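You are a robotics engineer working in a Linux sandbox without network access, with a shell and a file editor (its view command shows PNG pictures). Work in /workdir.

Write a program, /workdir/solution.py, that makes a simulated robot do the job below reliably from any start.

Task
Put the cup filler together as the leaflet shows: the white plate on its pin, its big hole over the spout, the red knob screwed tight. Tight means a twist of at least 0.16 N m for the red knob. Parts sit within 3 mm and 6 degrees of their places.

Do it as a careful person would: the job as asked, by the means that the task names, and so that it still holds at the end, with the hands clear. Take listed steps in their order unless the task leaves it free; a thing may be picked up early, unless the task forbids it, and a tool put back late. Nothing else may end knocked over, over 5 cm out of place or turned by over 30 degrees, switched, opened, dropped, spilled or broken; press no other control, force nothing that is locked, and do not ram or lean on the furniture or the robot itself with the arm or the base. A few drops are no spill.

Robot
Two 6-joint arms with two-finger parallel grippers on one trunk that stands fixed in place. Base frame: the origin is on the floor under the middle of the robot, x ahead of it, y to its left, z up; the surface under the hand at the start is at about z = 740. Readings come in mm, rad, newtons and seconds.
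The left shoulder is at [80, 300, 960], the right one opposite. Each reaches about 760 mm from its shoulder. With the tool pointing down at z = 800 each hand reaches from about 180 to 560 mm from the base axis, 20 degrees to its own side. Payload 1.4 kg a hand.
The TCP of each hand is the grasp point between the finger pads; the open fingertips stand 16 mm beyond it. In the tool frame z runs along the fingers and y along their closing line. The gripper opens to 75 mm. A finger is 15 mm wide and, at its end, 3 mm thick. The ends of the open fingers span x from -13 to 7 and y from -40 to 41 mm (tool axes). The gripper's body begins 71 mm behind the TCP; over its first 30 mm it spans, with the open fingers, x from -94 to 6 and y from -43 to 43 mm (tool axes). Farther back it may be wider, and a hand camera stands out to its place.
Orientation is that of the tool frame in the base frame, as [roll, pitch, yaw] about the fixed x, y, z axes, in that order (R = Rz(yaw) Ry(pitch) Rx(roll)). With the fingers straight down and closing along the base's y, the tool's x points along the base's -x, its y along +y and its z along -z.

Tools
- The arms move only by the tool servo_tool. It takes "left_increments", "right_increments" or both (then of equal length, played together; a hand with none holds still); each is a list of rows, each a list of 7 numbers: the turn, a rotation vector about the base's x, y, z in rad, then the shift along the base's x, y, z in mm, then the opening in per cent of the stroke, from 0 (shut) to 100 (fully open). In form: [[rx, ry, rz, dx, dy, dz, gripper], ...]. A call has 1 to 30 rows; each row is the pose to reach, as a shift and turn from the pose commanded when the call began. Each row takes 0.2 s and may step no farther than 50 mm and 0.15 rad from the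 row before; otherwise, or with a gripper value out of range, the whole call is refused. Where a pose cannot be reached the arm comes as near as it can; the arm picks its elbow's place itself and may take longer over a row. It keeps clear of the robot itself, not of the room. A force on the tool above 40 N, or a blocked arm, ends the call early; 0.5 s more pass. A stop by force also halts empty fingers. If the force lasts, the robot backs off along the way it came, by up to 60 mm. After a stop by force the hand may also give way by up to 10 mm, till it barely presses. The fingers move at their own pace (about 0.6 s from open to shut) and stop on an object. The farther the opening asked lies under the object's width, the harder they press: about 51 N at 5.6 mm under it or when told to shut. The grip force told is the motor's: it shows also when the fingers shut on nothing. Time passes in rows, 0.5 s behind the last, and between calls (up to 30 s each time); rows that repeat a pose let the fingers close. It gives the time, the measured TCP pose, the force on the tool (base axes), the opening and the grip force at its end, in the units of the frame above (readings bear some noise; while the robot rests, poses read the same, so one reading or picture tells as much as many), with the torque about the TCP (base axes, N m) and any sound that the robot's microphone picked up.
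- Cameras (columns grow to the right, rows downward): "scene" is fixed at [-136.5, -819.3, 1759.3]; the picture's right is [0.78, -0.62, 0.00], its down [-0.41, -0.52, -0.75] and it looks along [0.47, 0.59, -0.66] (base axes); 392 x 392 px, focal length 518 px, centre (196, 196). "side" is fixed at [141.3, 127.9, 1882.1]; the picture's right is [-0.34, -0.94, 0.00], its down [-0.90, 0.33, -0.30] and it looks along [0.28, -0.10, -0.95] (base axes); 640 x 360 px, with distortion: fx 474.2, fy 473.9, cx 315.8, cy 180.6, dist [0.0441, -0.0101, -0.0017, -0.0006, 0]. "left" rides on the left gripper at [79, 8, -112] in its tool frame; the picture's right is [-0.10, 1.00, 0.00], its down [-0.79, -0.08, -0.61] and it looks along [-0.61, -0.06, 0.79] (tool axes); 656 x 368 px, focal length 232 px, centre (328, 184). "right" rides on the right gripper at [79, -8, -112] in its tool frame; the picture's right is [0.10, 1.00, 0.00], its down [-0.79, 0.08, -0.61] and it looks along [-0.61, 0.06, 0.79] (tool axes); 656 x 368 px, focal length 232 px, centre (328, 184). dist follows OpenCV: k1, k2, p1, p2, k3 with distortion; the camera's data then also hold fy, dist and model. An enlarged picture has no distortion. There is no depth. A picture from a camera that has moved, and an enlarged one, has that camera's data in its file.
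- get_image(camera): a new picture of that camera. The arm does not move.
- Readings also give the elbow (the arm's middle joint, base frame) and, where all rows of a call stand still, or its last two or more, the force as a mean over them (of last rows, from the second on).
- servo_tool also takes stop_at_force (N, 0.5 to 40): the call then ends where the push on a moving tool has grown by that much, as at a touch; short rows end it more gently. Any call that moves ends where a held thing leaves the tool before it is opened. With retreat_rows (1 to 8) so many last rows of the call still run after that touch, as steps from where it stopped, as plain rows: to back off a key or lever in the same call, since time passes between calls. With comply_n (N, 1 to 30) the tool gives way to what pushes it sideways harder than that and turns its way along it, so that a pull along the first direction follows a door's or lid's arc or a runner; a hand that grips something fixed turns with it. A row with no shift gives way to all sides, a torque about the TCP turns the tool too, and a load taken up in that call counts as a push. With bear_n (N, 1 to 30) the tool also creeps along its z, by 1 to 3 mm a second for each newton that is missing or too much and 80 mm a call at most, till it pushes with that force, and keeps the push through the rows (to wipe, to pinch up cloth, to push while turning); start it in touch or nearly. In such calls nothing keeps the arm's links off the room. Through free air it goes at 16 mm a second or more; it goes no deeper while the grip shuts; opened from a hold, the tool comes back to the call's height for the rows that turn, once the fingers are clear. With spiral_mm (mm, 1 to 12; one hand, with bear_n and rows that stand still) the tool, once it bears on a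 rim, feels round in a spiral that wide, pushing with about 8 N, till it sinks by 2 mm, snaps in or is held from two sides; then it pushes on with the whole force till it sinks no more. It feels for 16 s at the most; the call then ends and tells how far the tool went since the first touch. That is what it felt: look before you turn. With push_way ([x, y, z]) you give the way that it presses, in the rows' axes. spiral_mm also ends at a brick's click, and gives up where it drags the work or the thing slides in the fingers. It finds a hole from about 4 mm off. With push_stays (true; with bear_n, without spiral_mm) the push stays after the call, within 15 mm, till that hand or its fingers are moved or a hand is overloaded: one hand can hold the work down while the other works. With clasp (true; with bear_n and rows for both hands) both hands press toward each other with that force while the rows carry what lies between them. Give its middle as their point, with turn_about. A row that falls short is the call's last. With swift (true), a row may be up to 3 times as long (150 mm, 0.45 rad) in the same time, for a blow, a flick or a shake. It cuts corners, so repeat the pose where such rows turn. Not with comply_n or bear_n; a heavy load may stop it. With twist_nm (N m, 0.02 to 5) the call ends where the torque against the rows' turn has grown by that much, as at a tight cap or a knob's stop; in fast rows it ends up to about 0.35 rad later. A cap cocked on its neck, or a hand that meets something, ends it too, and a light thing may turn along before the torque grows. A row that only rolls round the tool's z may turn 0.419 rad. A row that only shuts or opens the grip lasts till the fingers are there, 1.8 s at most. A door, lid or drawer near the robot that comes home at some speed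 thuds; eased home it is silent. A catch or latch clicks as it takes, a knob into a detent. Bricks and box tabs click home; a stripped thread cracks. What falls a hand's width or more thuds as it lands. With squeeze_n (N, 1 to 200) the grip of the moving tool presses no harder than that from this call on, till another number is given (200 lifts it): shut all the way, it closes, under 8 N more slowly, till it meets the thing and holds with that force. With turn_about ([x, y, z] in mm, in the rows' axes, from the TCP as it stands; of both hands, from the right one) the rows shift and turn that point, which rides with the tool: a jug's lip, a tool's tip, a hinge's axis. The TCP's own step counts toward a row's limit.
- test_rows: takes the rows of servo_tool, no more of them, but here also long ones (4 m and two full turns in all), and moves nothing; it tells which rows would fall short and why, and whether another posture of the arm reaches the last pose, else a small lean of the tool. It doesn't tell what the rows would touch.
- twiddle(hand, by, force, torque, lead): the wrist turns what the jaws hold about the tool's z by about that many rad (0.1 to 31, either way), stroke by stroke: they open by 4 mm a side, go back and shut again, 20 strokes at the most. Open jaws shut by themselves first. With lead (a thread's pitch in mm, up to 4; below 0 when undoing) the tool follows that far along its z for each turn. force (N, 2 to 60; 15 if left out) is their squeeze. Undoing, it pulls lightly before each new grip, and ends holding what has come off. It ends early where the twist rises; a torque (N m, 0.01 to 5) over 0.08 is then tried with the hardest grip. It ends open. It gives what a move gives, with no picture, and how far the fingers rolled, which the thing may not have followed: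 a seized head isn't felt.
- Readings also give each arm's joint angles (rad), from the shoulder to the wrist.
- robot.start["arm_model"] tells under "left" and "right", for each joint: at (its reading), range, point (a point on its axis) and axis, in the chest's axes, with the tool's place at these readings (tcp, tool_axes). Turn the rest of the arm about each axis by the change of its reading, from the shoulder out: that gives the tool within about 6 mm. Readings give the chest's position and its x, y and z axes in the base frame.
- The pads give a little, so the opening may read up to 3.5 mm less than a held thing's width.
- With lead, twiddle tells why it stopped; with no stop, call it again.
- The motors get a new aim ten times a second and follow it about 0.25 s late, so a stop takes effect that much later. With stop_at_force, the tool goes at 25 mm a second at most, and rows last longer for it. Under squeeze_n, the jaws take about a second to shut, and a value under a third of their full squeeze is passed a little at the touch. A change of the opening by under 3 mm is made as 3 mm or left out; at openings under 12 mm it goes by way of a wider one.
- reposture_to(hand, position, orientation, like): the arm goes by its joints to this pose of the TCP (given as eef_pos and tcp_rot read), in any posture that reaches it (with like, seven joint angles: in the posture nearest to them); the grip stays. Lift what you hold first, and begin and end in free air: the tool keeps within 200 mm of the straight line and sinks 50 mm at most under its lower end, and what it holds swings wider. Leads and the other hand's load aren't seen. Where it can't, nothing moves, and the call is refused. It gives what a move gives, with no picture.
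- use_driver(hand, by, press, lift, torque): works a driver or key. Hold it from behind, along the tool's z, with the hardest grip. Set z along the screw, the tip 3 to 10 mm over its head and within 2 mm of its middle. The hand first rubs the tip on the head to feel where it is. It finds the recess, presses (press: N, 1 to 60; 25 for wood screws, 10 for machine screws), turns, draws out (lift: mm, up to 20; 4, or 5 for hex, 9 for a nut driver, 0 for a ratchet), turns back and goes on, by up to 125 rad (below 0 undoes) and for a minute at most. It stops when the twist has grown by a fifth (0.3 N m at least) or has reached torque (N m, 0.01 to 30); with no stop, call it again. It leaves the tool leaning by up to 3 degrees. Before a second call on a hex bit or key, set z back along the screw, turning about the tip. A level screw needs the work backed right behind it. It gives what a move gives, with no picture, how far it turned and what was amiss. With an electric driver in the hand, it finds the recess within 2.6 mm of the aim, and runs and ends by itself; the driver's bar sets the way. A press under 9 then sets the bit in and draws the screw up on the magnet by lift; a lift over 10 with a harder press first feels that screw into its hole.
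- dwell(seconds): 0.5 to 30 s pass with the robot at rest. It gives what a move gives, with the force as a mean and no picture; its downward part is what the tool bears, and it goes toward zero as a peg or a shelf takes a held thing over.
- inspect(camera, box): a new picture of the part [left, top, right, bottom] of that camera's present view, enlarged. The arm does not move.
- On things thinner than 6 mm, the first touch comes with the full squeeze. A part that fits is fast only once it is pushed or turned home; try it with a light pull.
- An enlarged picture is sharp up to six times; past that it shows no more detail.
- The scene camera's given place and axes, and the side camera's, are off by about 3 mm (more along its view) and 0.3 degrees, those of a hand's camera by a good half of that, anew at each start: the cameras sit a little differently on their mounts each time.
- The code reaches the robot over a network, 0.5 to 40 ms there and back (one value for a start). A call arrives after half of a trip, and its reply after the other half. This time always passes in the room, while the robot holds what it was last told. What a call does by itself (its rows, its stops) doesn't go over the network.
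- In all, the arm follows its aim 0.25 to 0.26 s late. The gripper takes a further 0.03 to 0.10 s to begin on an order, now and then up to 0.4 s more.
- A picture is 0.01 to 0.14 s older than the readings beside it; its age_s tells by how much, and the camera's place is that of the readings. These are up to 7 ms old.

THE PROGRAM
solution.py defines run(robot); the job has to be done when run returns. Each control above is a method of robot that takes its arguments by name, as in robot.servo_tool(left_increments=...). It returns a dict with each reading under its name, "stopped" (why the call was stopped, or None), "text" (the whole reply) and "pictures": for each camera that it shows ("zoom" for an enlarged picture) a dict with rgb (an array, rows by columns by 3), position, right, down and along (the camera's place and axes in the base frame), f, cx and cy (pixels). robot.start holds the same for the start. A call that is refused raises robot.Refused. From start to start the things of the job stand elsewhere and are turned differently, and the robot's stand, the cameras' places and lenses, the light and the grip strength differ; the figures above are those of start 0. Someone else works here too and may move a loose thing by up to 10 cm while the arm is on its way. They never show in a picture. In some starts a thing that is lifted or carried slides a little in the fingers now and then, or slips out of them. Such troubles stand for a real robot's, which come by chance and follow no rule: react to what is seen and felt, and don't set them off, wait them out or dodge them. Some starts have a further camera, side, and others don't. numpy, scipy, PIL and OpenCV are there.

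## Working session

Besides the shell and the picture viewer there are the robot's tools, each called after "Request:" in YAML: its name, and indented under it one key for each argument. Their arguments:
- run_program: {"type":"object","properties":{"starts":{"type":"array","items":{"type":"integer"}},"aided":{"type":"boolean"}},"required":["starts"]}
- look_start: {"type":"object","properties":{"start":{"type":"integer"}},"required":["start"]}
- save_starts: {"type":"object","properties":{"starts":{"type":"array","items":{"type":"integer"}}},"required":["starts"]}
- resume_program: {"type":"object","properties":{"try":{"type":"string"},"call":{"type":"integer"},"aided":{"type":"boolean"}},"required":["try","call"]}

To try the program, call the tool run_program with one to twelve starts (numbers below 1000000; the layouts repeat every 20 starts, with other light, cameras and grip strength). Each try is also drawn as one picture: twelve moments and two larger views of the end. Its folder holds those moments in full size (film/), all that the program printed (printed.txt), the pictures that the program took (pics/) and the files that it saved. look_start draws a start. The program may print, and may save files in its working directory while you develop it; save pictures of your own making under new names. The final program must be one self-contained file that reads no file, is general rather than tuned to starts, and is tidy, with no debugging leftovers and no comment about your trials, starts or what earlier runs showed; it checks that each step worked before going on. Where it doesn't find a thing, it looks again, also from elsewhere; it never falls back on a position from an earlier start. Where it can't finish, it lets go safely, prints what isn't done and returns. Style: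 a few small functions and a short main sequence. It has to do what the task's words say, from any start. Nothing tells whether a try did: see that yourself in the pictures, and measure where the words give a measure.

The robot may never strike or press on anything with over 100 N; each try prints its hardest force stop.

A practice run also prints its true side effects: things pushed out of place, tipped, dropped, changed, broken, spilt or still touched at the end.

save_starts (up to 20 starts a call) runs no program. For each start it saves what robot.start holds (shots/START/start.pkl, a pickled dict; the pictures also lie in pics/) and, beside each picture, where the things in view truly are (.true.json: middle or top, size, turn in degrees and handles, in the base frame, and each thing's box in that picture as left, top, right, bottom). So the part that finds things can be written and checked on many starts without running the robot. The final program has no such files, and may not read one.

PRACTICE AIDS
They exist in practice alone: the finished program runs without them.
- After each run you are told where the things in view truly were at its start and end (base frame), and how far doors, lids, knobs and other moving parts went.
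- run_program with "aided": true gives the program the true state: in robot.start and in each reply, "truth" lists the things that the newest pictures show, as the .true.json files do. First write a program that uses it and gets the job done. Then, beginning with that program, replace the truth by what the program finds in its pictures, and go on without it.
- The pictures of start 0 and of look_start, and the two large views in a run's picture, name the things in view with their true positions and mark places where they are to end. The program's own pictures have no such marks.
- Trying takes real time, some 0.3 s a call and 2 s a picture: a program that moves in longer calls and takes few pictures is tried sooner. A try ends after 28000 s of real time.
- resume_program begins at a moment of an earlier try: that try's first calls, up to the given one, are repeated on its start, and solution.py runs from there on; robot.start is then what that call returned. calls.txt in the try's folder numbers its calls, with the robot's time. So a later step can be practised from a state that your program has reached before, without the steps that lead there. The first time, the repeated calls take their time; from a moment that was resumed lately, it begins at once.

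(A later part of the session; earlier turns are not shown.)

```bash
cd /workdir && cat src/f_scene.py src/g_cell.py
```

```text
# ---------------------------------------------------------------- finding things

GRID = np.mgrid[180:860:5, -640:640:5, TABLE:TABLE + 1].reshape(3, -1).T
STANDING, LYING = doubt(0.05, 10, 8, 0.1), doubt(5, 10, 8, 1.5)


class Part(Body):
    """A part. While it is in the fingers: held is its pose in the tool frame and width the gap that it fills."""

    def __init__(self, kind, T):
        super().__init__(kind.shape, T)
        self.kind, self.held, self.width, self.source = kind, None, None, None
        self.unsure(self.play())

    def stands(self):
        return tilt_of(self.T) < 4 * DEG

    def play(self):
        return STANDING if self.stands() else LYING

    def unsure(self, doubt):
        round_in_plan = not self.kind.period and abs(self.T[2, 2]) > 0.95
        self.doubt = doubt * (1, 1, 1e-3 if round_in_plan else 1, 1, 1, 1)


def floor(machine):
    """Points spread over the table and the machine's base."""
    return GRID + np.outer(MACHINE.distance(apply(inv(machine.T), GRID + UP)) < 0, BASE * UP)


def facing(places, eye):
    """Upright frames at the places whose x axes point away from the eye."""
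    T = np.tile(np.eye(4), (len(places), 1, 1))
    ahead = unit((places - eye) * (1, 1, 0))
    T[:, :3, 0], T[:, :3, 1], T[:, :3, 3] = ahead, np.cross(UP, ahead), places
    return T


def spot_machine(shot):
    """The machine as it stands before the shot's camera, found from the largest teal patch."""
    view = shot.views[0]
    mask = teal(*table_colours(view, shot.T)) & view.free
    count, _, stats, middles = cv2.connectedComponentsWithStats(mask.astype(np.uint8))
    if count < 2 or stats[1:, 4].max() < 150:
        return None
    patch = 1 + stats[1:, 4].argmax()
    ray = shot.T[:3, :3] @ np.r_[(middles[patch] - view.centre) / view.f, 1]
    for area in (11000, 8000, 14000):
        way = ray * view.f * np.sqrt(area * norm(ray) / stats[patch, 4])
        machine = Body(MACHINE, at(*(shot.T[:3, 3] + way - (20, 0, 60))), doubt(7, 8, 12, 12))
        if locate_body(shot, machine, count=50000, along=0.1 * way) > 0.5:
            return machine
    return None


def table_colours(view, camera):
    """The picture's r, g and b relative to the table's."""
    Q = apply(inv(camera), GRID[::7])
    index = view.index(view.pixels(Q))
    shown = view.free[index] & (Q[:, 2] > 50) & (GRID[::7, 0] > 280) & (GRID[::7, 0] < 700)
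    return np.moveaxis(view.smooth / np.median(view.smooth[index][shown], axis=0), 2, 0)


def spot_parts(shot, kind, rest, places, others):
    """Parts of this kind that the shot seems to show, resting in this way at some of the places."""
    view, back = shot.views[0], inv(shot.T)
    mask = cv2.dilate((kind.colour(*table_colours(view, shot.T)) & view.free).astype(np.uint8), np.ones((3, 3)))
    near = cv2.dilate(mask, np.ones((25, 25))) & view.free
    Q = apply(back, places + kind.shape.height / 2 * UP)
    places = places[(near[view.index(view.pixels(Q))] > 0) & (Q[:, 2] > 50) & (norm(Q, axis=1) < 650)]
    frames = back @ facing(places, shot.T[:3, 3])
    period = kind.period if abs(rest[2, 2]) > 0.999 else 2 * np.pi
    poses, support, found = [], [], []
    for yaw in np.arange(0, max(period, 0.01), 6.5 / min(kind.size, 111 if kind is BRIDGE_KIND else 40)):
        T = at(yaw=yaw) @ rest
        eye = apply(inv(T), (-300, 0, 280))
        P, D = kind.shape.edges(eye)
        shown = ~kind.shape.hides(P, eye)
        P, D = thinned(P[shown], D[shown], 80)
        upper, T = P[np.argsort(-P @ T[2, :3], kind='stable')[:48:4]], frames @ T
        T = T[mask[view.index(view.pixels(placed(T, upper)))].mean(1) > 0.45]
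        poses.append(T), support.append(view.support(T, P, D, 4))
    poses, support = np.concatenate(poses), np.concatenate(support)
    while len(poses) and support.max() > 0.06 and len(found) < kind.count + 2:
        part = Part(kind, shot.T @ poses[support.argmax()])
        apart = norm(poses[:, :3, 3] - poses[support.argmax(), :3, 3], axis=1) > 20
        poses, support = poses[apart], support[apart]
        best_of(part, [part.T], shot, [part], others, (5, 3, 2, 1.6))
        found.append(part)
    return found
# ---------------------------------------------------------------- the work cell

# Camera places and aims for the left hand; the right hand's are mirrored.
LOOKOUTS = [((170, 250, 1080), (500, 80, 780)), ((300, 130, 1020), (560, 170, 760)), ((330, 420, 1050), (560, 220, 760)),
            ((210, 330, 1080), (380, 270, 740))]
FURTHER_LOOKOUTS = [((190, 150, 1080), (340, 20, 740)), ((380, 300, 1090), (640, 330, 740)),
                    ((200, 380, 1080), (370, 440, 740)), ((340, 120, 1090), (600, 60, 740))]
SEATED = doubt(0.3, 2, 0.6, 0.6)
IN_HAND = doubt(2, 2, 2, 2)


def evidence(part):
    return (part.match - 0.4) * part.seen


class Cell:
    """The two arms and what they know of the things on the table."""

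    def __init__(self, robot):
        left, right = self.arms = Arm(robot, 'left'), Arm(robot, 'right')
        left.mate, right.mate = right, left
        self.machine, self.mounted, self.loose = None, [], []

    def built(self):
        return [self.machine, *self.mounted] if self.machine else []

    def things(self, but=None):
        return [thing for thing in self.built() + self.loose if thing is not but]

    # Moving about

    def clearances(self, T, gap, things, load=None):
        """How far the hand at T, with its load, stays from the table and from each thing."""
        P = gripper_skin(gap)
        slack = 0.06 * norm(P - PINCH, axis=1)
        if load:
            P = np.r_[P, apply(load.held, load.shape.P[::2])]
            slack = np.r_[slack, np.zeros(len(P) - len(slack))]
        P = apply(T, P)
        near = [thing for thing in things if norm(thing.T[:2, 3] - T[:2, 3]) < 340]
        return np.array([(P[:, 2] - TABLE - 1.5 * slack).min() + 5]
                        + [(thing.shape.distance(apply(inv(thing.T), P)) - slack).min() for thing in near])

    def headroom(self, arm, T):
        """The lowest level, from T up, at which the hand and its load are clear of everything."""
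        margin = 18 if arm.load else 24
        clear = (h for h in range(0, 240, 10) if self.clearances(lifted(T, h), arm.gap, self.things(), arm.load).min() > margin)
        return T[2, 3] + next(clear, 240)

    def travel(self, arm, goal):
        """Take the hand to the goal above whatever is in the way; a load is carried no higher than need be."""
        start, way = arm.T, twist_between(arm.T, goal)
        path = [nudged(start, way * t) for t in np.linspace(0, 1, int(norm((way * LEVER)[:5]) / 22) + 2)]
        if arm.load:
            path[1:-1] = [lifted(T, min(start[2, 3], goal[2, 3]) - T[2, 3]) for T in path[1:-1]]
        levels = [self.headroom(arm, T) for T in path]
        path = [lifted(T, min(max(levels[:i + 2]), max(levels[max(i - 1, 0):])) - T[2, 3]) for i, T in enumerate(path)]
        stopped = arm.move(*path, goal, pace=25 if arm.load else 40)
        arm.check_hold()
        if stopped:
            raise Trouble(f'the {arm.hand} arm was stopped on its way')

    def park(self, arm):
        self.go_look(arm, LOOKOUTS[-1])

    def post(self, arm, target):
        """Bring a hand's camera to where it sees the target from its side."""
        self.travel(arm, arm.aimed(target + (-120, 265 * arm.side, 150), target))

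    def go_look(self, arm, lookout):
        self.travel(arm, arm.aimed(*(np.multiply(p, (1, arm.side, 1)) for p in lookout)))

    # Looking

    def locate(self, arm):
        """A shot whose camera is placed by the machine, or None; it also teaches the arm its errors."""
        shot = arm.shot()
        if not arm.sightings:
            seen = spot_machine(shot)
            if seen is None:
                return None
            self.machine = self.machine or Body(MACHINE, at(*seen.T[:2, 3], TABLE, yaw_of(seen.T)))
            shot.T = self.machine.T @ inv(seen.T) @ shot.T
        elif locate_camera(shot, self.built(), self.loose) < 0.4:
            return None
        refine([shot], self.built(), self.loose, (2.5, 1.6), held=self.built())
        arm.sighted(shot.T @ inv(arm.mount), learn=shot.seen > 250)
        return shot

    def wanted(self, kind):
        return kind.count - sum(part.kind is kind for part in self.mounted)

    def sort_out(self, candidates):
        """Keep the best supported of the candidates that can stand side by side."""
        self.loose = []
        for part in sorted(candidates, key=evidence, reverse=True):
            inside = (thing.shape.distance(apply(inv(thing.T) @ part.T, part.shape.P)).min() < -3.5
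                      or norm(thing.T[:3, 3] - part.T[:3, 3]) < 28 for thing in self.things())
            if sum(p.kind is part.kind for p in self.loose) < self.wanted(part.kind) and not any(inside):
                self.loose.append(part)

    def spot(self, shot, lost):
        """The loose parts that the shot shows clearly and nearly whole. Those of the lost kind may have fallen."""
        view, places = shot.views[0], floor(self.machine)
        ways = [(kind, np.eye(4)) for kind in KINDS if self.wanted(kind)]
        ways += [(lost, rest) for rest in lost.fallen] if lost else []
        found = [part for kind, rest in ways for part in spot_parts(shot, kind, rest, places, self.built())]
        return [part for part in found if part.match > 0.5 and part.seen > 50
                and view.free[view.index(view.pixels(apply(inv(shot.T) @ part.T, part.shape.P)))].mean() > 0.75]

    def survey(self, lost=None):
        """Look over the table from several places until all loose parts are found."""
        candidates = []
        for count, lookout in enumerate(LOOKOUTS + FURTHER_LOOKOUTS, 1):
            for arm in self.arms:
                self.go_look(arm, lookout)
                shot = self.locate(arm)
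                candidates += self.spot(shot, lost) if shot else []
                self.park(arm)
            self.sort_out(candidates)
            if count >= len(LOOKOUTS) and len(self.loose) == sum(map(self.wanted, KINDS)):
                break
        if not all(arm.sightings for arm in self.arms):
            raise Trouble('the machine was not found')

    def relook(self, arm, part):
        """Fit a loose part afresh from the hand that is about to take it. Returns whether it is still there."""
        shot, before, things, play = arm.shot(), part.T, self.things(part), part.play()
        part.unsure(play + doubt(1, 0, 0, 3))
        locate_body(shot, part, things, 15000)
        level = nudged(before, twist_between(before, part.T) * (0, 0, 1, 1, 1, 0))
        shot.T, part.T = level @ inv(part.T) @ shot.T, level
        shot.anchor = arm.T @ arm.mount
        part.unsure(3 * play)
        refine([shot], [part], things, (4, 2.5, 1.6))
        shot.views.append(arm.closeup(shot.T, part.pivot, 0.6 * part.kind.size + 25))
        refine([shot], [part], things, (4, 2.5, 1.6))
        if part.match < 0.42:
            part.T = before
            return False
        arm.sighted(shot.T @ inv(arm.mount))
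        return True

    def watch(self, arm):
        """Fit the held part and the machine to fresh pictures from both hands."""
        arm.check_hold()
        part, helper, built = arm.load, arm.mate, self.built()
        own, across = shots = [arm.shot(), helper.shot()]
        across.views[0].cover_gripper(inv(across.T) @ arm.T, arm.gap, 4)
        for spread in (1, 3):
            part.T = arm.T @ part.held
            part.unsure(IN_HAND * spread)
            if locate_body(own, part, built, 3000 * spread ** 2) > 0.5:
                break
        part.unsure(IN_HAND)
        locate_camera(across, built, [part, *self.loose], 3000)
        place_hand(own, across, part, built, self.loose)
        for hand, shot in ((arm, own), (helper, across)):
            shot.views.append(hand.closeup(shot.T, apply(part.T, (0, 0, 5)), 0.5 * part.kind.size + 35))
        across.views[1].cover_gripper(inv(across.T) @ own.T @ inv(arm.mount), arm.gap)
        fits = []
        while len(fits) < 2 and (not fits or part.match < 0.68):
            if fits:
                locate_body(across, part, built, 2000)
            part.carrier = own
            refine(shots, built + [part], self.loose, (7, 4, 2.5, 1.6, 1.2))
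            part.carrier = None
            fits.append((part.match, part.T, own.T))
        part.match, part.T, own.T = max(fits, key=lambda fit: fit[0])
        if part.match < 0.33:
            raise Trouble(f'the {part.kind.name} is not seen in the fingers')
        for hand, shot in ((arm, own), (helper, across)):
            hand.sighted(shot.T @ inv(hand.mount), learn=shot.match > 0.55 and shot.seen > 400)
        part.held = inv(arm.T) @ part.T

    def confirm(self, part):
        """Whether the cameras of both hands, as they stand, show the part in place."""
        shots, seated, built = [arm.shot() for arm in self.arms], part.T, self.built()
        for arm, shot in zip(self.arms, shots):
            shot.views[0].cover_gripper(inv(shot.T) @ arm.mate.T, arm.mate.gap, 4)
            locate_camera(shot, built + [part], self.loose, 3000)
            shot.views.append(arm.closeup(shot.T, part.pivot, 0.5 * part.kind.size + 35))
        part.unsure(doubt(1, 12, 1, 1.5))
        locate_body(shots[0], part, built, 2000)
        refine(shots, built + [part], self.loose, (4, 2.5, 1.6), held=built)
        miss, part.T = twist_between(seated, part.T), seated
        return part.match > 0.4 and norm(miss[3:]) < 3 and norm(miss[:2]) < 5 * DEG
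```

```bash
cd /workdir && cat src/h_job.py
```

```text
# ---------------------------------------------------------------- planning a grasp

ROUND = np.arange(0, 360, 7.5) * DEG
SEAT_LEANS, ANY_LEAN = np.arange(25, 76, 5) * DEG, np.arange(-180, 180, 5) * DEG
BENCH = np.mgrid[340:601:20, 140:401:20, TABLE:TABLE + 1].reshape(3, -1).T

# grip: the tool's pose in the part's frame. goal: the part's pose at the end.
Plan = namedtuple('Plan', 'cost arm part grip width goal', defaults=[None] * 5)


def retreat(part, grip):
    """The direction from which the hand comes to the part."""
    return UP if part.stands() else -(part.T @ grip)[:3, 2]


def straddles(part, grip, width):
    """Whether the half open fingers get round the part without a touch and, on the knob, lie between its lobes."""
    if part.kind is KNOB_KIND and abs(wrap(heading_of(grip), 45 * DEG)) < 12 * DEG:
        return False
    P, way = apply(grip, gripper_skin(width + 10)), retreat(part, grip) @ part.T[:3, :3]
    return all(part.shape.distance(P + step * way).min() > 1.2 for step in (0, 10, 20))


def strain(cell, arm, T, shifts, gap, things):
    """A cost of working at T, and at shifts from there, that grows as joints and obstacles come near their limits."""
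    if T[2, 2] > -0.2 or T[1, 1] < -0.3:
        return np.inf
    poses = [T] + [at(*shift) @ T for shift in shifts]
    free = np.min([cell.clearances(T, gap, things) for T in poses], axis=0)
    room = min(arm.room(poses[0]), arm.room(poses[-1])) if free.min() > 0 else 0
    return np.inf if room < 0.02 else (np.maximum(10 - free, 0) ** 2).sum() + (25 * max(0.35 - room, 0)) ** 2


def taking_strain(cell, arm, part, grip, width):
    way = retreat(part, grip)
    cost = strain(cell, arm, part.T @ grip, [25 * way, 70 * way + 60 * UP, 70 * way], width + 19, cell.things(part))
    return cost if np.isfinite(cost) and straddles(part, grip, width) else np.inf


def plan(cell, arm, part, goal, mounting):
    """The arm's easiest way to bring the part to the goal, turned about the vertical as far as is allowed there."""
    kind, best = part.kind, Plan(np.inf)
    screwing = mounting and kind is KNOB_KIND
    period = kind.period if mounting and not screwing else 0
    rise = max(TABLE + MACHINE.height + 20 - goal[2, 3], kind.gates[0] + 20) if mounting else 60
    goals = [nudged(goal, np.r_[angle * UP, 0, 0, 0]) for angle in ROUND]
    fits = np.abs(wrap(ROUND - ROUND[:, None], period)) < 0.01 if period else True
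    for lean, (width, spot) in ((lean, hold) for lean in (SEAT_LEANS if mounting else ANY_LEAN) for hold in kind.holds):
        pinch, cost = tool(spot, 0, lean) @ at(*-PINCH), (lean / DEG - 25) * 1.5 * mounting
        if cost > best.cost or (goal @ pinch)[2, 2] > -0.2 or arm.side * part.T[1, 3] < -130:
            continue
        grips = [at(yaw=angle) @ pinch for angle in ROUND]
        taking = np.array([taking_strain(cell, arm, part, grip, width) for grip in grips])
        if np.isinf(taking.min()):
            continue
        placing = np.array([strain(cell, arm, lifted(T @ pinch, 4 * mounting), [25 * UP, rise * UP], width + 8,
                                   cell.things(part)) for T in goals])
        if screwing:
            placing = np.max([np.roll(placing, k) for k in range(13)], axis=0)
        starts = np.array([heading_of(part.T @ grip) for grip in grips])[:, None] * mounting
        turns = np.abs([heading_of(T @ pinch) for T in goals] - starts) * (1 if mounting and not period else 30)
        total = np.where(fits, cost + taking[:, None] + placing + turns, np.inf)
        i, j = np.unravel_index(total.argmin(), total.shape)
        if total[i, j] < best.cost:
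            best = Plan(total[i, j], arm, part, grips[i], width, goals[j] @ at(yaw=-ROUND[i]))
    return best


def easiest(cell, kind, goal_for, mounting):
    """The easiest plan of either arm for any loose part of this kind, or None."""
    plans = [plan(cell, arm, part, goal_for(arm, part), mounting)
             for part in cell.loose if part.kind is kind for arm in cell.arms]
    return min((p for p in plans if p.arm), key=lambda p: p.cost, default=None)


def bench(cell, arm, part):
    """A free place on the table, in easy reach of the arm."""
    places = BENCH * (1, arm.side, 1)
    free = np.min([thing.shape.distance(apply(inv(thing.T), places + 5 * UP)) for thing in cell.things(part)], axis=0)
    return at(*places[np.argmax(np.minimum(free, 120) - 0.2 * norm(BENCH[:, :2] - (440, 280), axis=1))])


# ---------------------------------------------------------------- taking and placing

SWEEP, PITCH, TWIST = 90 * DEG, 1.25, 0.28


class Seat:
    """Where a part belongs on its parent."""

    def __init__(self, parent, place):
        self.parent, self.place = parent, place

    def over(self, height=0):
        return lifted(self.parent.T @ self.place, height)

    def height_of(self, part):
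        return part.T[2, 3] - self.over()[2, 3]

    def turn_to(self, yaw):
        self.place = at(*self.place[:3, 3], yaw - yaw_of(self.parent.T))


def next_seat(cell, kind):
    mounted = {part.kind: part for part in cell.mounted}
    if kind is CUP_KIND:
        seats = [Seat(mounted[WHEEL_KIND], at(ARM * x, ARM * y, 6 - 21)) for x, y in QUARTERS]
        empty = [seat for seat in seats if all(norm((seat.over() - part.T)[:3, 3]) > 20 for part in cell.mounted)]
        return max(empty, key=lambda seat: seat.over()[:2, 3] @ (1, 0.7))
    if kind is HOPPER_KIND:
        return Seat(mounted[BRIDGE_KIND], at(z=24 - 12))
    return Seat(cell.machine, {SPOUT_KIND: at(-ARM, 0, 45.7), PLATE_KIND: at(z=105), WHEEL_KIND: at(z=127),
                               KNOB_KIND: at(z=148.9), BRIDGE_KIND: at(ARM, 0, 138.9)}[kind])


def take(cell, chosen):
    """Pinch the part as planned and lift it."""
    arm, part, grip = chosen.arm, chosen.part, chosen.grip
    way, planned = retreat(part, grip), part.T
    over = ((apply(part.T, part.shape.P) - apply(part.T @ grip, PINCH)) @ way).max() + 7
    cell.park(arm.mate)
    arm.opening = min(chosen.width + 19, STROKE)
    cell.travel(arm, at(*way * (over + 35)) @ part.T @ grip)
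    for height in (over + 8, 0, 0, 0):
        if not cell.relook(arm, part) or norm((part.T - planned)[:3, 3]) > 25:
            raise Trouble(f'the {part.kind.name} is no longer where it was')
        goal = at(*way * height) @ part.T @ grip
        if height == 0 and (np.abs(twist_between(arm.T @ at(*PINCH), goal @ at(*PINCH))) < doubt(1.5, 3, 1.8, 1.2)).all():
            break
        arm.move(goal, pace=10)
    arm.grip(0)
    cell.loose.remove(part)
    arm.load, part.held, part.width, part.source = part, inv(arm.T) @ part.T, chosen.width, (part.T, arm.q, arm.T)
    arm.check_hold()
    arm.move(lifted(arm.T, 15), lifted(at(*way * (10 if part.stands() else 55)) @ arm.T, 15), pace=10)
    arm.check_hold()


def carry(cell, arm, seat):
    """Bring the held part over its seat, and the other hand's camera to where it sees that from the side."""
    gate = arm.load.kind.gates[0]
    cell.post(arm.mate, seat.over(gate)[:3, 3])
    cell.travel(arm, seat.over(gate + 15) @ inv(arm.load.held))
    cell.watch(arm)


def steer(cell, arm, seat, height):
    """Move the held part, by sight, until it is square over its seat."""
    part = arm.load
    for _ in range(5):
        miss = twist_between(part.T, seat.over(height))
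        if norm(miss[3:5]) < 0.7 and abs(miss[5]) < 2.5 and norm(miss[:2]) < DEG and abs(miss[2]) * part.kind.size < 1.2:
            return
        arm.move(nudged(part.T, miss * (1 if norm(miss[3:]) > 3 else 0.6)) @ inv(part.held), pace=8)
        cell.watch(arm)


def lower(cell, arm, seat, height):
    """Lower the held part to a height over its seat. Returns the height that it truly gets to."""
    arm.move(seat.over(height) @ inv(arm.load.held), pace=3)
    cell.watch(arm)
    return seat.height_of(arm.load)


def thread(cell, arm, seat):
    """Lower the held part into each of its guides, backing off where it sticks."""
    kind = arm.load.kind
    for gate in kind.gates:
        for _ in range(5):
            steer(cell, arm, seat, gate + 4)
            if lower(cell, arm, seat, max(gate - 6, 0)) < gate - 2.8:
                break
        else:
            raise Trouble(f'the {kind.name} does not go into its guide')


def settle(cell, arm, seat):
    """Lower the held part the rest of the way, into the middle of its play."""
    part = arm.load
    seat.parent = Posed(seat.parent.T if seat.parent.anchor is None else seat.parent.anchor)
    for _ in range(5):
        miss = twist_between(part.T, seat.over())
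        if miss[5] > -1.5 and norm(miss[3:5]) < 1.2 and abs(miss[2]) < DEG:
            break
        lower(cell, arm, seat, 0)
    if seat.height_of(part) > 4:
        raise Trouble(f'the {part.kind.name} sticks above its seat')


def wring(arm, seat, angle, **options):
    """One clockwise stroke round the stud. Returns why it stopped, if so."""
    stud = seat.over()[:3, 3]
    return arm.move(*(nudged(arm.T, np.r_[-a * UP, 0, 0, 0], stud) for a in np.linspace(0, angle, 17)[1:]), **options)


def screw(cell, arm, seat, grip):
    """Turn the knob down its stud until it is down and two strokes in a row meet the full twist.
    A short last stroke, in which a light grip slides round, takes up the recoil of those stops."""
    knob, height, stops = arm.load, seat.height_of(arm.load), 0
    knob.source = None
    for stroke in range(45):
        stopped = wring(arm, seat, SWEEP, twist_nm=TWIST)
        height = max(height - PITCH * SWEEP / (2 * np.pi), 0)
        if stopped or stroke % 6 == 0:
            knob.held = inv(arm.T) @ at(*seat.over(height)[:3, 3], yaw_of(arm.T @ knob.held))
            cell.watch(arm)
            height = seat.height_of(knob)
        stops = stops + 1 if stopped and arm.holds() and height < 1.5 else 0
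        if stops == 2:
            arm.grip(0, squeeze=14)
            wring(arm, seat, 28 * DEG)
            return
        arm.grip(knob.width + 12)
        arm.move(seat.over(height) @ grip)
        arm.grip(0, squeeze=25)
    raise Trouble('the knob does not get tight')


def let_go(arm):
    arm.grip(max(arm.gap, arm.load.width) + 10)
    arm.load = None
    arm.move(lifted(arm.T, 45), pace=12)


def set_down(cell, arm, place):
    cell.travel(arm, lifted(place, 20) @ inv(arm.load.held))
    arm.move(lifted(place, -2) @ inv(arm.load.held), pace=4)
    arm.check_hold()


def put_back(cell, arm):
    """Empty the hand; what it still holds goes back to where it was taken from."""
    if arm.holds() and arm.load.source:
        place, *sighting = arm.load.source
        arm.rely_on(*sighting)
        with suppress(Trouble):
            set_down(cell, arm, place)
    let_go(arm)


def rearrange(cell, kind):
    """Move a part that lies or stands awkwardly to a free place: upright if one move can do that, else on its side."""
    for tilt in (0, 80, -80, 95, -95) if kind.fallen else (0,):
        rest = kind.shape.resting(tilt * DEG)
        chosen = easiest(cell, kind, lambda arm, part: bench(cell, arm, part) @ rest, mounting=False)
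        if chosen:
            take(cell, chosen)
            set_down(cell, chosen.arm, chosen.goal)
            let_go(chosen.arm)
            chosen.part.T = chosen.goal
            cell.loose.append(chosen.part)
            return
    raise Trouble(f'no {kind.name} is found within reach')


def fetch(cell, kind, seat):
    """Take a part of this kind in a grip that suits its seat. Returns the plan."""
    for _ in range(4):
        chosen = easiest(cell, kind, lambda arm, part: seat.over(), mounting=True)
        if chosen:
            take(cell, chosen)
            return chosen
        rearrange(cell, kind)
    raise Trouble(f'the {kind.name} cannot be turned upright')


def mount(cell, kind):
    """Take one part of this kind to its seat and see that it is there."""
    seat = next_seat(cell, kind)
    _, arm, part, grip, _, goal = fetch(cell, kind, seat)
    seat.turn_to(yaw_of(goal))
    carry(cell, arm, seat)
    thread(cell, arm, seat)
    if kind is KNOB_KIND:
        screw(cell, arm, seat, grip)
        seat.turn_to(yaw_of(part.T))
    else:
        settle(cell, arm, seat)
    let_go(arm)
    part.T = part.anchor = seat.over()
    if not cell.confirm(part):
        cell.post(arm, part.pivot)
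        if not cell.confirm(part):
            raise Trouble(f'the {kind.name} has not stayed on its seat')
    part.unsure(SEATED)
    cell.mounted.append(part)


def persist(cell, kind, attempts=8):
    """Mount a part; after a mishap, empty the hands, look over the table again and start afresh."""
    for attempt in range(attempts):
        try:
            if attempt or not cell.machine:
                cell.survey(lost=kind if attempt else None)
            return mount(cell, kind)
        except Trouble as trouble:
            reason = trouble
        for arm in cell.arms:
            if arm.load:
                put_back(cell, arm)
    raise reason


def run(robot):
    cell = Cell(robot)
    todo = [kind for kind in KINDS for _ in range(kind.count)]
    try:
        while todo:
            persist(cell, todo[0])
            del todo[0]
        for arm in cell.arms:
            cell.park(arm)
    except (Trouble, robot.Refused) as trouble:
        print(f'Stopped: {trouble}. Not done: {", ".join(kind.name for kind in todo) or "parking the hands"}.')
```

```bash
cd /workdir && cat dev/t23.py dev/lib.py dev/hooks.py dev/drop.py build.py dev/ed.py dev/st.py; cat dev/src_v2/h_job.py | sed -n 1,130p
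```

```text
import sys; sys.path.insert(0,'/workdir/dev')
from lib import *
d_=lambda T:f'h{heading_of(T)/DEG:.0f} l{np.arctan2(T[2,0],-T[2,2])/DEG:.0f}'
def show(r,t): return f'cost {r.cost:.0f} {r.arm.hand} w{r.width} take {d_(r.part.T@r.grip)} place {d_(r.goal@r.grip)} {r.goal[:2,3].round()} tilt {tilt_of(r.goal)/DEG:.0f} {time.time()-t:.0f}s'
def chain(cell,kind):
    seat=next_seat(cell,kind)
    for _ in range(4):
        t=time.time(); r=easiest(cell,kind,lambda a,p:seat.over(),True)
        if r: print('    SEAT',show(r,t)); return
        for tilt in (0,80,-80,95,-95):
            rest=kind.shape.resting(tilt*DEG); r=easiest(cell,kind,lambda a,p:bench(cell,a,p)@rest,False)
            if r: break
        if not r: print('    NONE',f'{time.time()-t:.0f}s'); return
        print('    bench',show(r,t)); r.part.T=r.goal
if __name__=='__main__':
  for f in ['120/s88','122/s509','124/s634','126/s748','127/s437','127/s557','128/s88','129/s334','133/s506'][int(sys.argv[1])::2]:
    d,shots,cell=load_survey('/workdir/runs/022_start'+f.replace('/','/survey_')+'.pkl'); kind=next(k for k in KINDS if cell.wanted(k))
    cell.sort_out([p for s in shots for p in cell.spot(s,kind)])
    odd=[p for p in cell.loose if p.kind is kind and (not p.stands() or kind.count==1)]
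    cell.loose=[p for p in cell.loose if p.kind is not kind]+odd
    print(f,kind.name,[(p.pivot.round(),p.T[:3,2]) for p in odd]); chain(cell,kind); sys.stdout.flush()
import glob,pickle,json,time,sys
for f in sorted(glob.glob('/workdir/src/[a-z]_*.py')): exec(compile(open(f).read(),f,'exec'))
from PIL import Image
np.set_printoptions(precision=2,suppress=True,linewidth=170)
def overlay(shot,view,bodies,others=(),scale=1,text=''):
    im=cv2.resize(view.rgb,None,fx=scale,fy=scale,interpolation=cv2.INTER_CUBIC)
    c,_=cv2.findContours((~view.free).astype(np.uint8),cv2.RETR_LIST,cv2.CHAIN_APPROX_SIMPLE)
    cv2.polylines(im,[(k*scale).astype(np.int32) for k in c],True,(255,255,0),1)
    for b in bodies:
        t=Track(b,shot,view,[*bodies,*others])
        if not len(t.P): continue
        t.search(2); g,w,_,_=t.misfit(1.6)
        for p,k in zip(t.origin,w): cv2.circle(im,tuple(((p+.5)*scale*8-4).astype(int)),8,(0,255,0) if k>.3 else(255,0,255),-1,cv2.LINE_AA,3)
    cv2.putText(im,text,(5,14),0,.45,(255,0,0),1,cv2.LINE_AA)
    return im
def grid(ims,out='/workdir/pics/m.png',n=3):
    h=max(i.shape[0] for i in ims);w=max(i.shape[1] for i in ims)
    W=np.zeros((h*((len(ims)+n-1)//n),w*n,3),np.uint8)
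    for i,m in enumerate(ims): W[i//n*h:i//n*h+m.shape[0],i%n*w:i%n*w+m.shape[1]]=m
    Image.fromarray(W).save(out)
def readpose(o,h): return pose(Rotation.from_euler('xyz',o[h+'_tcp_rot']).as_matrix(),o[h+'_eef_pos'])
def mkview(rgb,f,c): return View(dict(rgb=rgb,f=f,cx=c[0]+.5,cy=c[1]+.5,right=[1,0,0],down=[0,1,0],along=[0,0,1],position=[0,0,0]))
def fakearm(h,s=0):
    class R: start=pickle.load(open(f'/workdir/shots/{s}/start.pkl','rb'))
    return Arm(R,h)
def fakecell(run,tag):
    d=pickle.load(open(f'/workdir/runs/{run}/snap_{tag}.pkl','rb'))
    class R: start=dict(pickle.load(open('/workdir/shots/0/start.pkl','rb')),arm_model=d['model'])
    cell=Cell(R)
    for a,s,m in zip(cell.arms,d['arms'],d['mounts']): a.__dict__.update(s); a.mount=m; a.take(R.start)
    cell.machine=Body(MACHINE,d['machine']) if d['machine'] is not None else None
    for L,ps in((cell.mounted,d['mounted']),(cell.loose,d['loose'])):
        for n,T,an,do,he in ps:
            p=Part(next(k for k in KINDS if k.name==n),T); p.anchor,p.doubt,p.held=an,do,he; L.append(p)
    return cell
def load_survey(f):
    d=pickle.load(open(f,'rb')); shots=[]
    for T,rgb,free,fo,c,db,m in d['shots']:
        v=mkview(rgb,fo,c); v.free=np.unpackbits(free)[:rgb.shape[0]*rgb.shape[1]].reshape(rgb.shape[:2])>0
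        s=Shot([v],T,db,(-79,0,112)); s.match=m; shots.append(s)
    return d,shots,fakecell(f.split('/')[-2],f.split('survey_')[-1][:-4])
def crop(shot,p,r=70,out=240,im=None):
    v=shot.views[0]; Q=apply(inv(shot.T),p); uv=v.pixels(Q); h=v.f*r/Q[2]; k=1 if im is None else im.shape[0]/368; im=v.rgb if im is None else im
    s=out/2/h/k; M=np.array([[-s,0,out/2+s*(uv[0]+.5)*k],[0,-s,out/2+s*(uv[1]+.5)*k]]); return cv2.warpAffine(im,M,(out,out),flags=cv2.INTER_CUBIC)
def nearest_shots(shots,p,n=2):
    ok=[s for s in shots if (Q:=apply(inv(s.T),p))[2]>50 and s.views[0].free[s.views[0].index(s.views[0].pixels(Q))]]
    return sorted(ok,key=lambda s:apply(inv(s.T),p)[2])[:n]
def surveys(pat='022'): return sorted(glob.glob(f'/workdir/runs/{pat}_*/survey_*.pkl'),key=lambda f:(f.split('/')[-2],int(f.split('_s')[-1][:-4])))
import pickle,time,traceback
from PIL import Image
np.set_printoptions(precision=1,suppress=True,linewidth=200)
_log=open('log.txt','w'); _n=[0]; _calls=[0]; _shots=[]
def log(*a): print(*a,file=_log,flush=True)
def tw(e): return f'w{np.round(e[:3]/DEG,1)} d{np.round(e[3:],1)}'
def overlay(shot,view,bodies,others=(),text=''):
    im=view.rgb.copy()
    c,_=cv2.findContours((~view.free).astype(np.uint8),cv2.RETR_LIST,cv2.CHAIN_APPROX_SIMPLE)
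    cv2.polylines(im,c,True,(255,255,0),1)
    for b in bodies:
        t=Track(b,shot,view,[*bodies,*others])
        if not len(t.P): continue
        t.search(2); g,w,_,_=t.misfit(1.6)
        for p,k in zip(t.origin,w): cv2.circle(im,tuple((p*8).astype(int)),7,(0,255,0) if k>.3 else(255,0,255),-1,cv2.LINE_AA,3)
    im=im[::-1,::-1].copy(); cv2.putText(im,text,(5,14),0,.45,(255,0,0),1,cv2.LINE_AA)
    return im
def dump(tag,shots,bodies,others=(),arms=()):
    _n[0]+=1; name=f'v{_n[0]:03d}'
    rows=[np.hstack(([overlay(s,v,bodies,others,name+' '+tag) for v in s.views if v.rgb.shape==(368,656,3)]+[np.zeros((368,656,3),np.uint8)]*2)[:2]) for s in shots]
    Image.fromarray(np.vstack(rows)).save(name+'.jpg',quality=88)
    pickle.dump(dict(tag=tag,shots=[(s.T,[(v.file,v.f,v.centre,np.packbits(v.free)) for v in s.views]) for s in shots],bodies=[(getattr(getattr(b,'kind',None),'name','machine'),b.T) for b in bodies],others=[(getattr(getattr(b,'kind',None),'name','machine'),b.T) for b in others]),open(name+'.pkl','wb'))
    return name
def after(owner,name):
    def deco(f):
        old=getattr(owner,name) if owner else globals()[name]
        new=lambda *a,**k:f(old,*a,**k)
        setattr(owner,name,new) if owner else globals().__setitem__(name,new)
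    return deco
@after(Arm,'view')
def _(old,s,pic):
    v=old(s,pic); v.file=(s.hand,_calls[0]); return v
@after(Arm,'play')
def _(old,s,tws,**k):
    r0=s.read; r=old(s,tws,**k); e=twist_between(nudged(r0,tws[-1]),s.read)
    log(f'    #{_calls[0]} {s.hand[0]} n{len(tws)} by {tw(tws[-1])} at {s.T[:3,3].round()} lag {e[3:]} F{s.force} M{s.torque} gap {s.gap} el {s.q[2]:.2f}',k if k!={'squeeze_n':200} and k else '',r or '',[l for l in s.reply['text'].split('\n') if not l.startswith(('left_','right_','chest','time','left joints','right joints','stops so far','stopped in'))] or '')
    return r
_last={}
@after(None,'refine')
def _(old,shots,bodies,others=(),*a,**k):
    _last.update(shots=shots,bodies=bodies,others=others); return old(shots,bodies,others,*a,**k)
@after(Cell,'relook')
def _(old,c,arm,part):
    T0,P0=arm.T,part.T; r=old(c,arm,part)
    log(f'  relook {dump("relook",**_last)} {r} {part.match:.2f}/{part.seen} part {tw(twist_between(P0,part.T))} arm {tw(twist_between(T0,arm.T))}'); return r
@after(Cell,'watch')
def _(old,c,arm):
    part=arm.load; T0,H0,O0=arm.T,part.held,arm.mate.T; t=time.process_time(); r=old(c,arm); t=time.process_time()-t
    S=next_seat(c,part.kind).over(); e=twist_between(S,part.T); e[:3]=*np.cross(UP,part.T[:3,2])[:2],wrap(yaw_of(part.T)-yaw_of(S),part.kind.period or .001)
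    log(f'  watch {dump("watch",**_last)} m{part.match:.2f}/{part.seen} cams',[f'{s.match:.2f}' for s in _last['shots']],f'OFF {tw(e)} | arm {tw(twist_between(T0,arm.T))} slip {tw(twist_between(T0@H0,T0@part.held))} obs {norm(twist_between(O0,arm.mate.T)[3:]):.1f} {t:.1f}s'); return r
@after(Cell,'survey')
def _(old,c,*a,**k):
    t=time.process_time()
    try: return old(c,*a,**k)
    finally: log('survey',f'{time.process_time()-t:.0f}s',c.machine and c.machine.T[:2,3],[(p.kind.name,*p.T[:2,3].round().tolist(),round(float(p.match),2),*([f'TILT{tilt_of(p.T)/DEG:.0f}'] if not p.stands() else [])) for p in c.loose])
@after(None,'easiest')
def _(old,c,kind,goal_for,mounting):
    t=time.process_time(); r=old(c,kind,goal_for,mounting)
    d=lambda T:f'h{heading_of(T)/DEG:.0f} l{np.arctan2(T[2,0],-T[2,2])/DEG:.0f}'
    if r: log('plan',kind.name,'seat' if mounting else 'BENCH',r.part.T[:3,3],f'tilt {tilt_of(r.part.T)/DEG:.0f} cost {r.cost:.0f}',r.arm.hand,'w',r.width,'take',d(r.part.T@r.grip),'place',d(r.goal@r.grip),r.goal[:3,3],f'tilt {tilt_of(r.goal)/DEG:.0f} {time.process_time()-t:.1f}s')
    else: log('plan',kind.name,'seat' if mounting else 'BENCH','none',f'{time.process_time()-t:.1f}s')
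    return r
@after(Cell,'confirm')
def _(old,c,part):
    r=old(c,part); log(f'  confirm {dump("confirm",**_last)} {r} m{part.match:.2f}/{part.seen} cams',[f'{s.match:.2f}' for s in _last['shots']]); return r
@after(None,'mount')
def _(old,c,kind):
    snap(c,_calls[0])
    try: return old(c,kind)
    except Trouble as e: log('TROUBLE',kind.name,_calls[0],e); print(_calls[0],e); raise
@after(None,'run')
def _(old,robot):
    try: old(Counted(robot))
    except Exception: log(traceback.format_exc()); print(traceback.format_exc()[-300:])
class Counted:
    def __init__(s,r): s.r=r; s.start=r.start; s.Refused=r.Refused
    def __getattr__(s,n):
        def f(**k): _calls[0]+=1; return getattr(s.r,n)(**k)
        return f

def snap(cell,tag):
    A=[{k:v for k,v in a.__dict__.items() if k in('errors','spread','sightings','leftover','opening')} for a in cell.arms]
    P=lambda L:[(p.kind.name,p.T,p.anchor,p.doubt,p.held) for p in L]
    pickle.dump(dict(arms=A,mounts=[a.mount for a in cell.arms],model=cell.arms[0].robot.start['arm_model'],machine=cell.machine and cell.machine.T,mounted=P(cell.mounted),loose=P(cell.loose),call=_calls[0]),open(f'snap_{tag}.pkl','wb'))
    log('SNAP',tag,_calls[0])
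def restore(robot,blob):
    import base64; d=pickle.loads(base64.b64decode(blob)); r=Counted(robot); r.start=dict(robot.start,arm_model=d['model'])
    r.start['pictures']={h:robot.get_image(camera=h)['pictures'][h] for h in('left','right')}; _calls[0]=2
    cell=Cell(r)
    for a,s,m in zip(cell.arms,d['arms'],d['mounts']): a.__dict__.update(s); a.mount=m; a.take(r.start)
    cell.machine=Body(MACHINE,d['machine'])
    for L,ps in((cell.mounted,d['mounted']),(cell.loose,d['loose'])):
        for n,T,an,do,he in ps:
            p=Part(next(k for k in KINDS if k.name==n),T); p.anchor,p.doubt,p.held=an,do,he; L.append(p)
    return cell
_D=dict(rng=None,done=set(),shots=[],truth={},site=None)
FIRST=[0,0,1,2,3,4,6,7,7,8,9,9]
@after(None,'carry')
def _(old,c,arm,*a):
    if _D['rng'] is None:
        _D['rng']=np.random.default_rng(int(arm.robot.start['pictures']['left']['rgb'].sum())+globals().get('SALT',0)); _D['first']=globals().get('I0',_D['rng'].choice(FIRST))
    i=len(c.mounted)
    if i>=_D['first'] and i not in _D['done'] and len(_D['done'])<globals().get('MOST',99): _D['done'].add(i); arm.drop_at=_D['rng'].uniform(*globals().get('WHEN',(.1,.85)))
    return old(c,arm,*a)
@after(Arm,'play')
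def _(old,s,tws,**k):
    if getattr(s,'drop_at',None) and s.load:
        n=int((len(tws)-2)*s.drop_at); s.opening=min(s.gap+28,75)
        rows=[[*map(float,t),0 if i<n else 100*s.opening/STROKE] for i,t in enumerate(tws)][:n+3]
        s.take(s.robot.servo_tool(**{s.hand+'_increments':rows})); s.drop_at=None
        _D['site']=s.T@s.load.held
        log('DROP',s.load.kind.name,_calls[0],_D['site'][:3,3]); return 'dropped'
    return old(s,tws,**k)
@after(Cell,'locate')
def _(old,c,arm):
    shot=old(c,arm)
    if shot: v=shot.views[0]; _D['shots'].append((shot.T,v.rgb,np.packbits(v.free),v.f,v.centre,shot.doubt,shot.match))
    return shot
@after(Cell,'survey')
def _(old,c,*a,**k):
    _D['shots']=[]
    try: return old(c,*a,**k)
    finally:
        if _D['site'] is not None:
            tag=f's{_calls[0]}'; snap(c,tag); truth=c.arms[0].robot.r.get_image(camera='scene').get('truth'); _calls[0]+=1
            pickle.dump(dict(shots=_D['shots'],site=_D['site'],truth=truth),open(f'survey_{tag}.pkl','wb'))
import glob,sys
parts=[open(f).read().strip('\n') for f in sorted(glob.glob('/workdir/src/[a-z]_*.py'))]+[open(f).read() for f in sys.argv[1:]]
open('/workdir/solution.py','w').write('\n\n\n'.join(parts).rstrip('\n')+'\n')
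def sub(f,a,b,n=1):
    f='/workdir/'+f; s=open(f).read(); assert a in s,(f,a); assert n==0 or s.count(a)==n,(f,a,s.count(a)); open(f,'w').write(s.replace(a,b))
def between(f,a,b,new):
    f='/workdir/'+f; s=open(f).read(); i=s.index(a); j=s.index(b,i) if b else len(s); open(f,'w').write(s[:i]+new+s[j:])
# st.py run-prefix: one line for each try: for each mount its watches, largest slide, worst match
import sys,re,glob,numpy as np
num=lambda s:np.array([float(x) for x in s.split()])
for d in sorted(glob.glob(f'/workdir/runs/{sys.argv[1]}*'),key=lambda d:int(d.split('start')[-1])):
    out=[];cur=None
    def flush():
        if cur: out.append(f"{cur['k'][:2]}{cur['arm']}{cur['n']}"+(f"~{cur['w']:.0f}°{cur['d']:.0f}" if cur['w']>4 or cur['d']>6 else '')+(f" m{cur['m']:.2f}" if cur['m']<.5 else '')+(f" c{cur['c']:.2f}" if cur['c']<.55 else '')+cur['t'])
    for l in open(d+'/log.txt'):
        if l.startswith('SNAP'): flush(); cur=dict(k='?',arm='',n=0,w=0,d=0,m=1,c=1,t='')
        if l.startswith('plan'): cur['k']=l.split()[1]
        if l.startswith('  watch'):
            cur['n']+=1; m=re.search(r'slip w\[(.*?)\] d\[(.*?)\]',l); cur['m']=min(cur['m'],float(re.search(r' m([\d.]+)/',l)[1]))
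            if cur['k']!='knob' or cur['n']<3: cur['w']=max(cur['w'],np.linalg.norm(num(m[1])[:2])); cur['d']=max(cur['d'],np.linalg.norm(num(m[2])))
        if l.startswith('  confirm'): cur['c']=float(re.search(r' m([\d.]+)/',l)[1])
        if l.startswith('TROUBLE'): cur['t']+=' !'+' '.join(l.split()[2:3]+l.split()[-3:])+'!'
        if 'stopped in' in l and 'torque grew' not in l: cur['t']+=' [stop '+l.split()[0]+']'
        if 'other arm' in l and cur: cur['t']+=' [mate]'
    flush(); print(d.split('/')[-1][4:],'|'.join(out))
# ---------------------------------------------------------------- planning a grasp

HEADINGS = np.arange(-105, 106, 7.5) * DEG
LEANS = np.arange(25, 76, 5) * DEG
SWEEP, PITCH, TWIST = 90 * DEG, 1.25, 0.28


def grasp(kind, T, heading, lean, side=1):
    """The tool pose that pinches a part standing at T."""
    pinch = apply(at(*T[:3, 3], heading), kind.spot * (1, side, 1))
    return tool(pinch, heading, lean) @ at(*-PINCH)


def straddles(part, T):
    """Whether the half open fingers at T stay clear of the part and, on the knob, lie between its lobes."""
    T = inv(part.T) @ T
    if part.kind is KNOB_KIND and abs(wrap(np.arctan2(T[1, 1], T[0, 1]), 45 * DEG)) < 15 * DEG:
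        return False
    return part.shape.distance(apply(T, gripper_skin(part.kind.width + 10))).min() > 1.2


def strain(cell, arm, T, gap, things, rise):
    """A cost of working at T, and of rising from there, that grows as joints and obstacles come near their limits."""
    room = min(arm.room(T), arm.room(lifted(T, rise)))
    if room < 0.02:
        return np.inf
    free = np.min([cell.clearances(lifted(T, h), gap, things) for h in (0, 25)], axis=0)
    return np.inf if free.min() < 0 else (np.maximum(10 - free, 0) ** 2).sum() + (25 * max(0.35 - room, 0)) ** 2


def plan(cell, part, seat):
    """The easiest way to take the part to its seat: cost, arm, grasp in the part's frame, and the seat's yaw to suit."""
    kind, best = part.kind, (np.inf,)
    period = 0 if kind is KNOB_KIND else kind.period
    turned = wrap(yaw_of(seat) - yaw_of(part.T), period) if period else 0.0
    rise = max(TABLE + MACHINE.height + 20 - seat[2, 3], kind.gates[0] + 20)
    for arm in cell.arms:
        if arm.side * part.T[1, 3] < -130:
            continue
        for lean, side in ((lean, side) for lean in LEANS for side in ((1, -1) if kind.spot[1] else (1,))):
            cost = (lean / DEG - 25) * 1.5
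            if cost > best[0]:
                break
            takes = [grasp(kind, part.T, heading, lean, side) for heading in HEADINGS]
            taking = np.array([strain(cell, arm, T, kind.width + 19, cell.things(part), 70)
                               if straddles(part, T) else np.inf for T in takes])
            if np.isinf(taking.min()):
                continue
            headings = HEADINGS + wrap(turned, 7.5 * DEG)
            placing = np.array([strain(cell, arm, lifted(grasp(kind, seat, heading, lean, side), 4), kind.width + 8,
                                       cell.built(), rise) for heading in headings])
            if kind is KNOB_KIND:
                placing = np.array([placing[j - 12:j + 1].max() if j >= 12 else np.inf for j in range(len(placing))])
            turns = headings - HEADINGS[:, None]
            fits = np.abs(wrap(turns - turned, period)) < 0.01 if period else True
            total = np.where(fits, cost + taking[:, None] + placing + np.abs(turns) * (30 if period else 1), np.inf)
            i, j = np.unravel_index(total.argmin(), total.shape)
            if total[i, j] < best[0]:
                best = total[i, j], arm, inv(part.T) @ takes[i], yaw_of(part.T) + turns[i, j]
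    return best


# ---------------------------------------------------------------- taking and placing

class Seat:
    """Where a part belongs on its parent."""

    def __init__(self, parent, place):
        self.parent, self.place = parent, place

    def over(self, height=0):
        return lifted(self.parent.T @ self.place, height)

    def height_of(self, part):
        return part.T[2, 3] - self.over()[2, 3]

    def turn_to(self, yaw):
        self.place = at(*self.place[:3, 3], yaw - yaw_of(self.parent.T))


def next_seat(cell, kind):
    mounted = {part.kind: part for part in cell.mounted}
    if kind is CUP_KIND:
        seats = [Seat(mounted[WHEEL_KIND], at(ARM * x, ARM * y, 6 - 21)) for x, y in QUARTERS]
        empty = [seat for seat in seats if all(norm((seat.over() - part.T)[:3, 3]) > 20 for part in cell.mounted)]
        return max(empty, key=lambda seat: seat.over()[:2, 3] @ (1, 0.7))
    if kind is HOPPER_KIND:
        return Seat(mounted[BRIDGE_KIND], at(z=24 - 12))
    return Seat(cell.machine, {SPOUT_KIND: at(-ARM, 0, 45.7), PLATE_KIND: at(z=105), WHEEL_KIND: at(z=127),
                               KNOB_KIND: at(z=148.9), BRIDGE_KIND: at(ARM, 0, 138.9)}[kind])


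def take(cell, arm, part, grip):
    """Pinch the part and lift it. grip is the tool's pose in the part's frame."""
    kind, planned = part.kind, part.T
    over = kind.shape.height - kind.spot[2] + 7
    arm.opening = min(kind.width + 19, STROKE)
    cell.travel(arm, lifted(part.T @ grip, over + 35))
    for height in (over + 8, 0, 0, 0):
        if not cell.relook(arm, part) or norm((part.T - planned)[:3, 3]) > 25:
            raise Trouble(f'the {kind.name} is no longer where it was')
        goal = lifted(part.T @ grip, height)
        if height == 0 and (np.abs(twist_between(arm.T @ at(*PINCH), goal @ at(*PINCH))) < doubt(1.5, 3, 1.8, 1.2)).all():
            break
        arm.move(goal, pace=10)
    arm.grip(0)
    cell.loose.remove(part)
    arm.load, part.held, part.source = part, inv(arm.T) @ part.T, (part.T, arm.q, arm.T)
    arm.check_hold()
    arm.move(lifted(arm.T, 25), pace=10)
    arm.check_hold()


def carry(cell, arm, seat):
    """Bring the held part over its seat, and the other hand's camera to where it sees that from the side."""
    gate = arm.load.kind.gates[0]
    cell.post(arm.mate, seat.over(gate)[:3, 3])
    cell.travel(arm, seat.over(gate + 15) @ inv(arm.load.held))
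    cell.watch(arm)


def steer(cell, arm, seat, height):
    """Move the held part, by sight, until it is square over its seat."""
    part = arm.load
    for _ in range(5):
        miss = twist_between(part.T, seat.over(height))
        if norm(miss[3:5]) < 0.7 and abs(miss[5]) < 2.5 and norm(miss[:2]) < DEG and abs(miss[2]) * part.kind.size < 1.2:
            return
        arm.move(nudged(part.T, miss * (1 if norm(miss[3:]) > 3 else 0.6)) @ inv(part.held), pace=8)
        cell.watch(arm)
```

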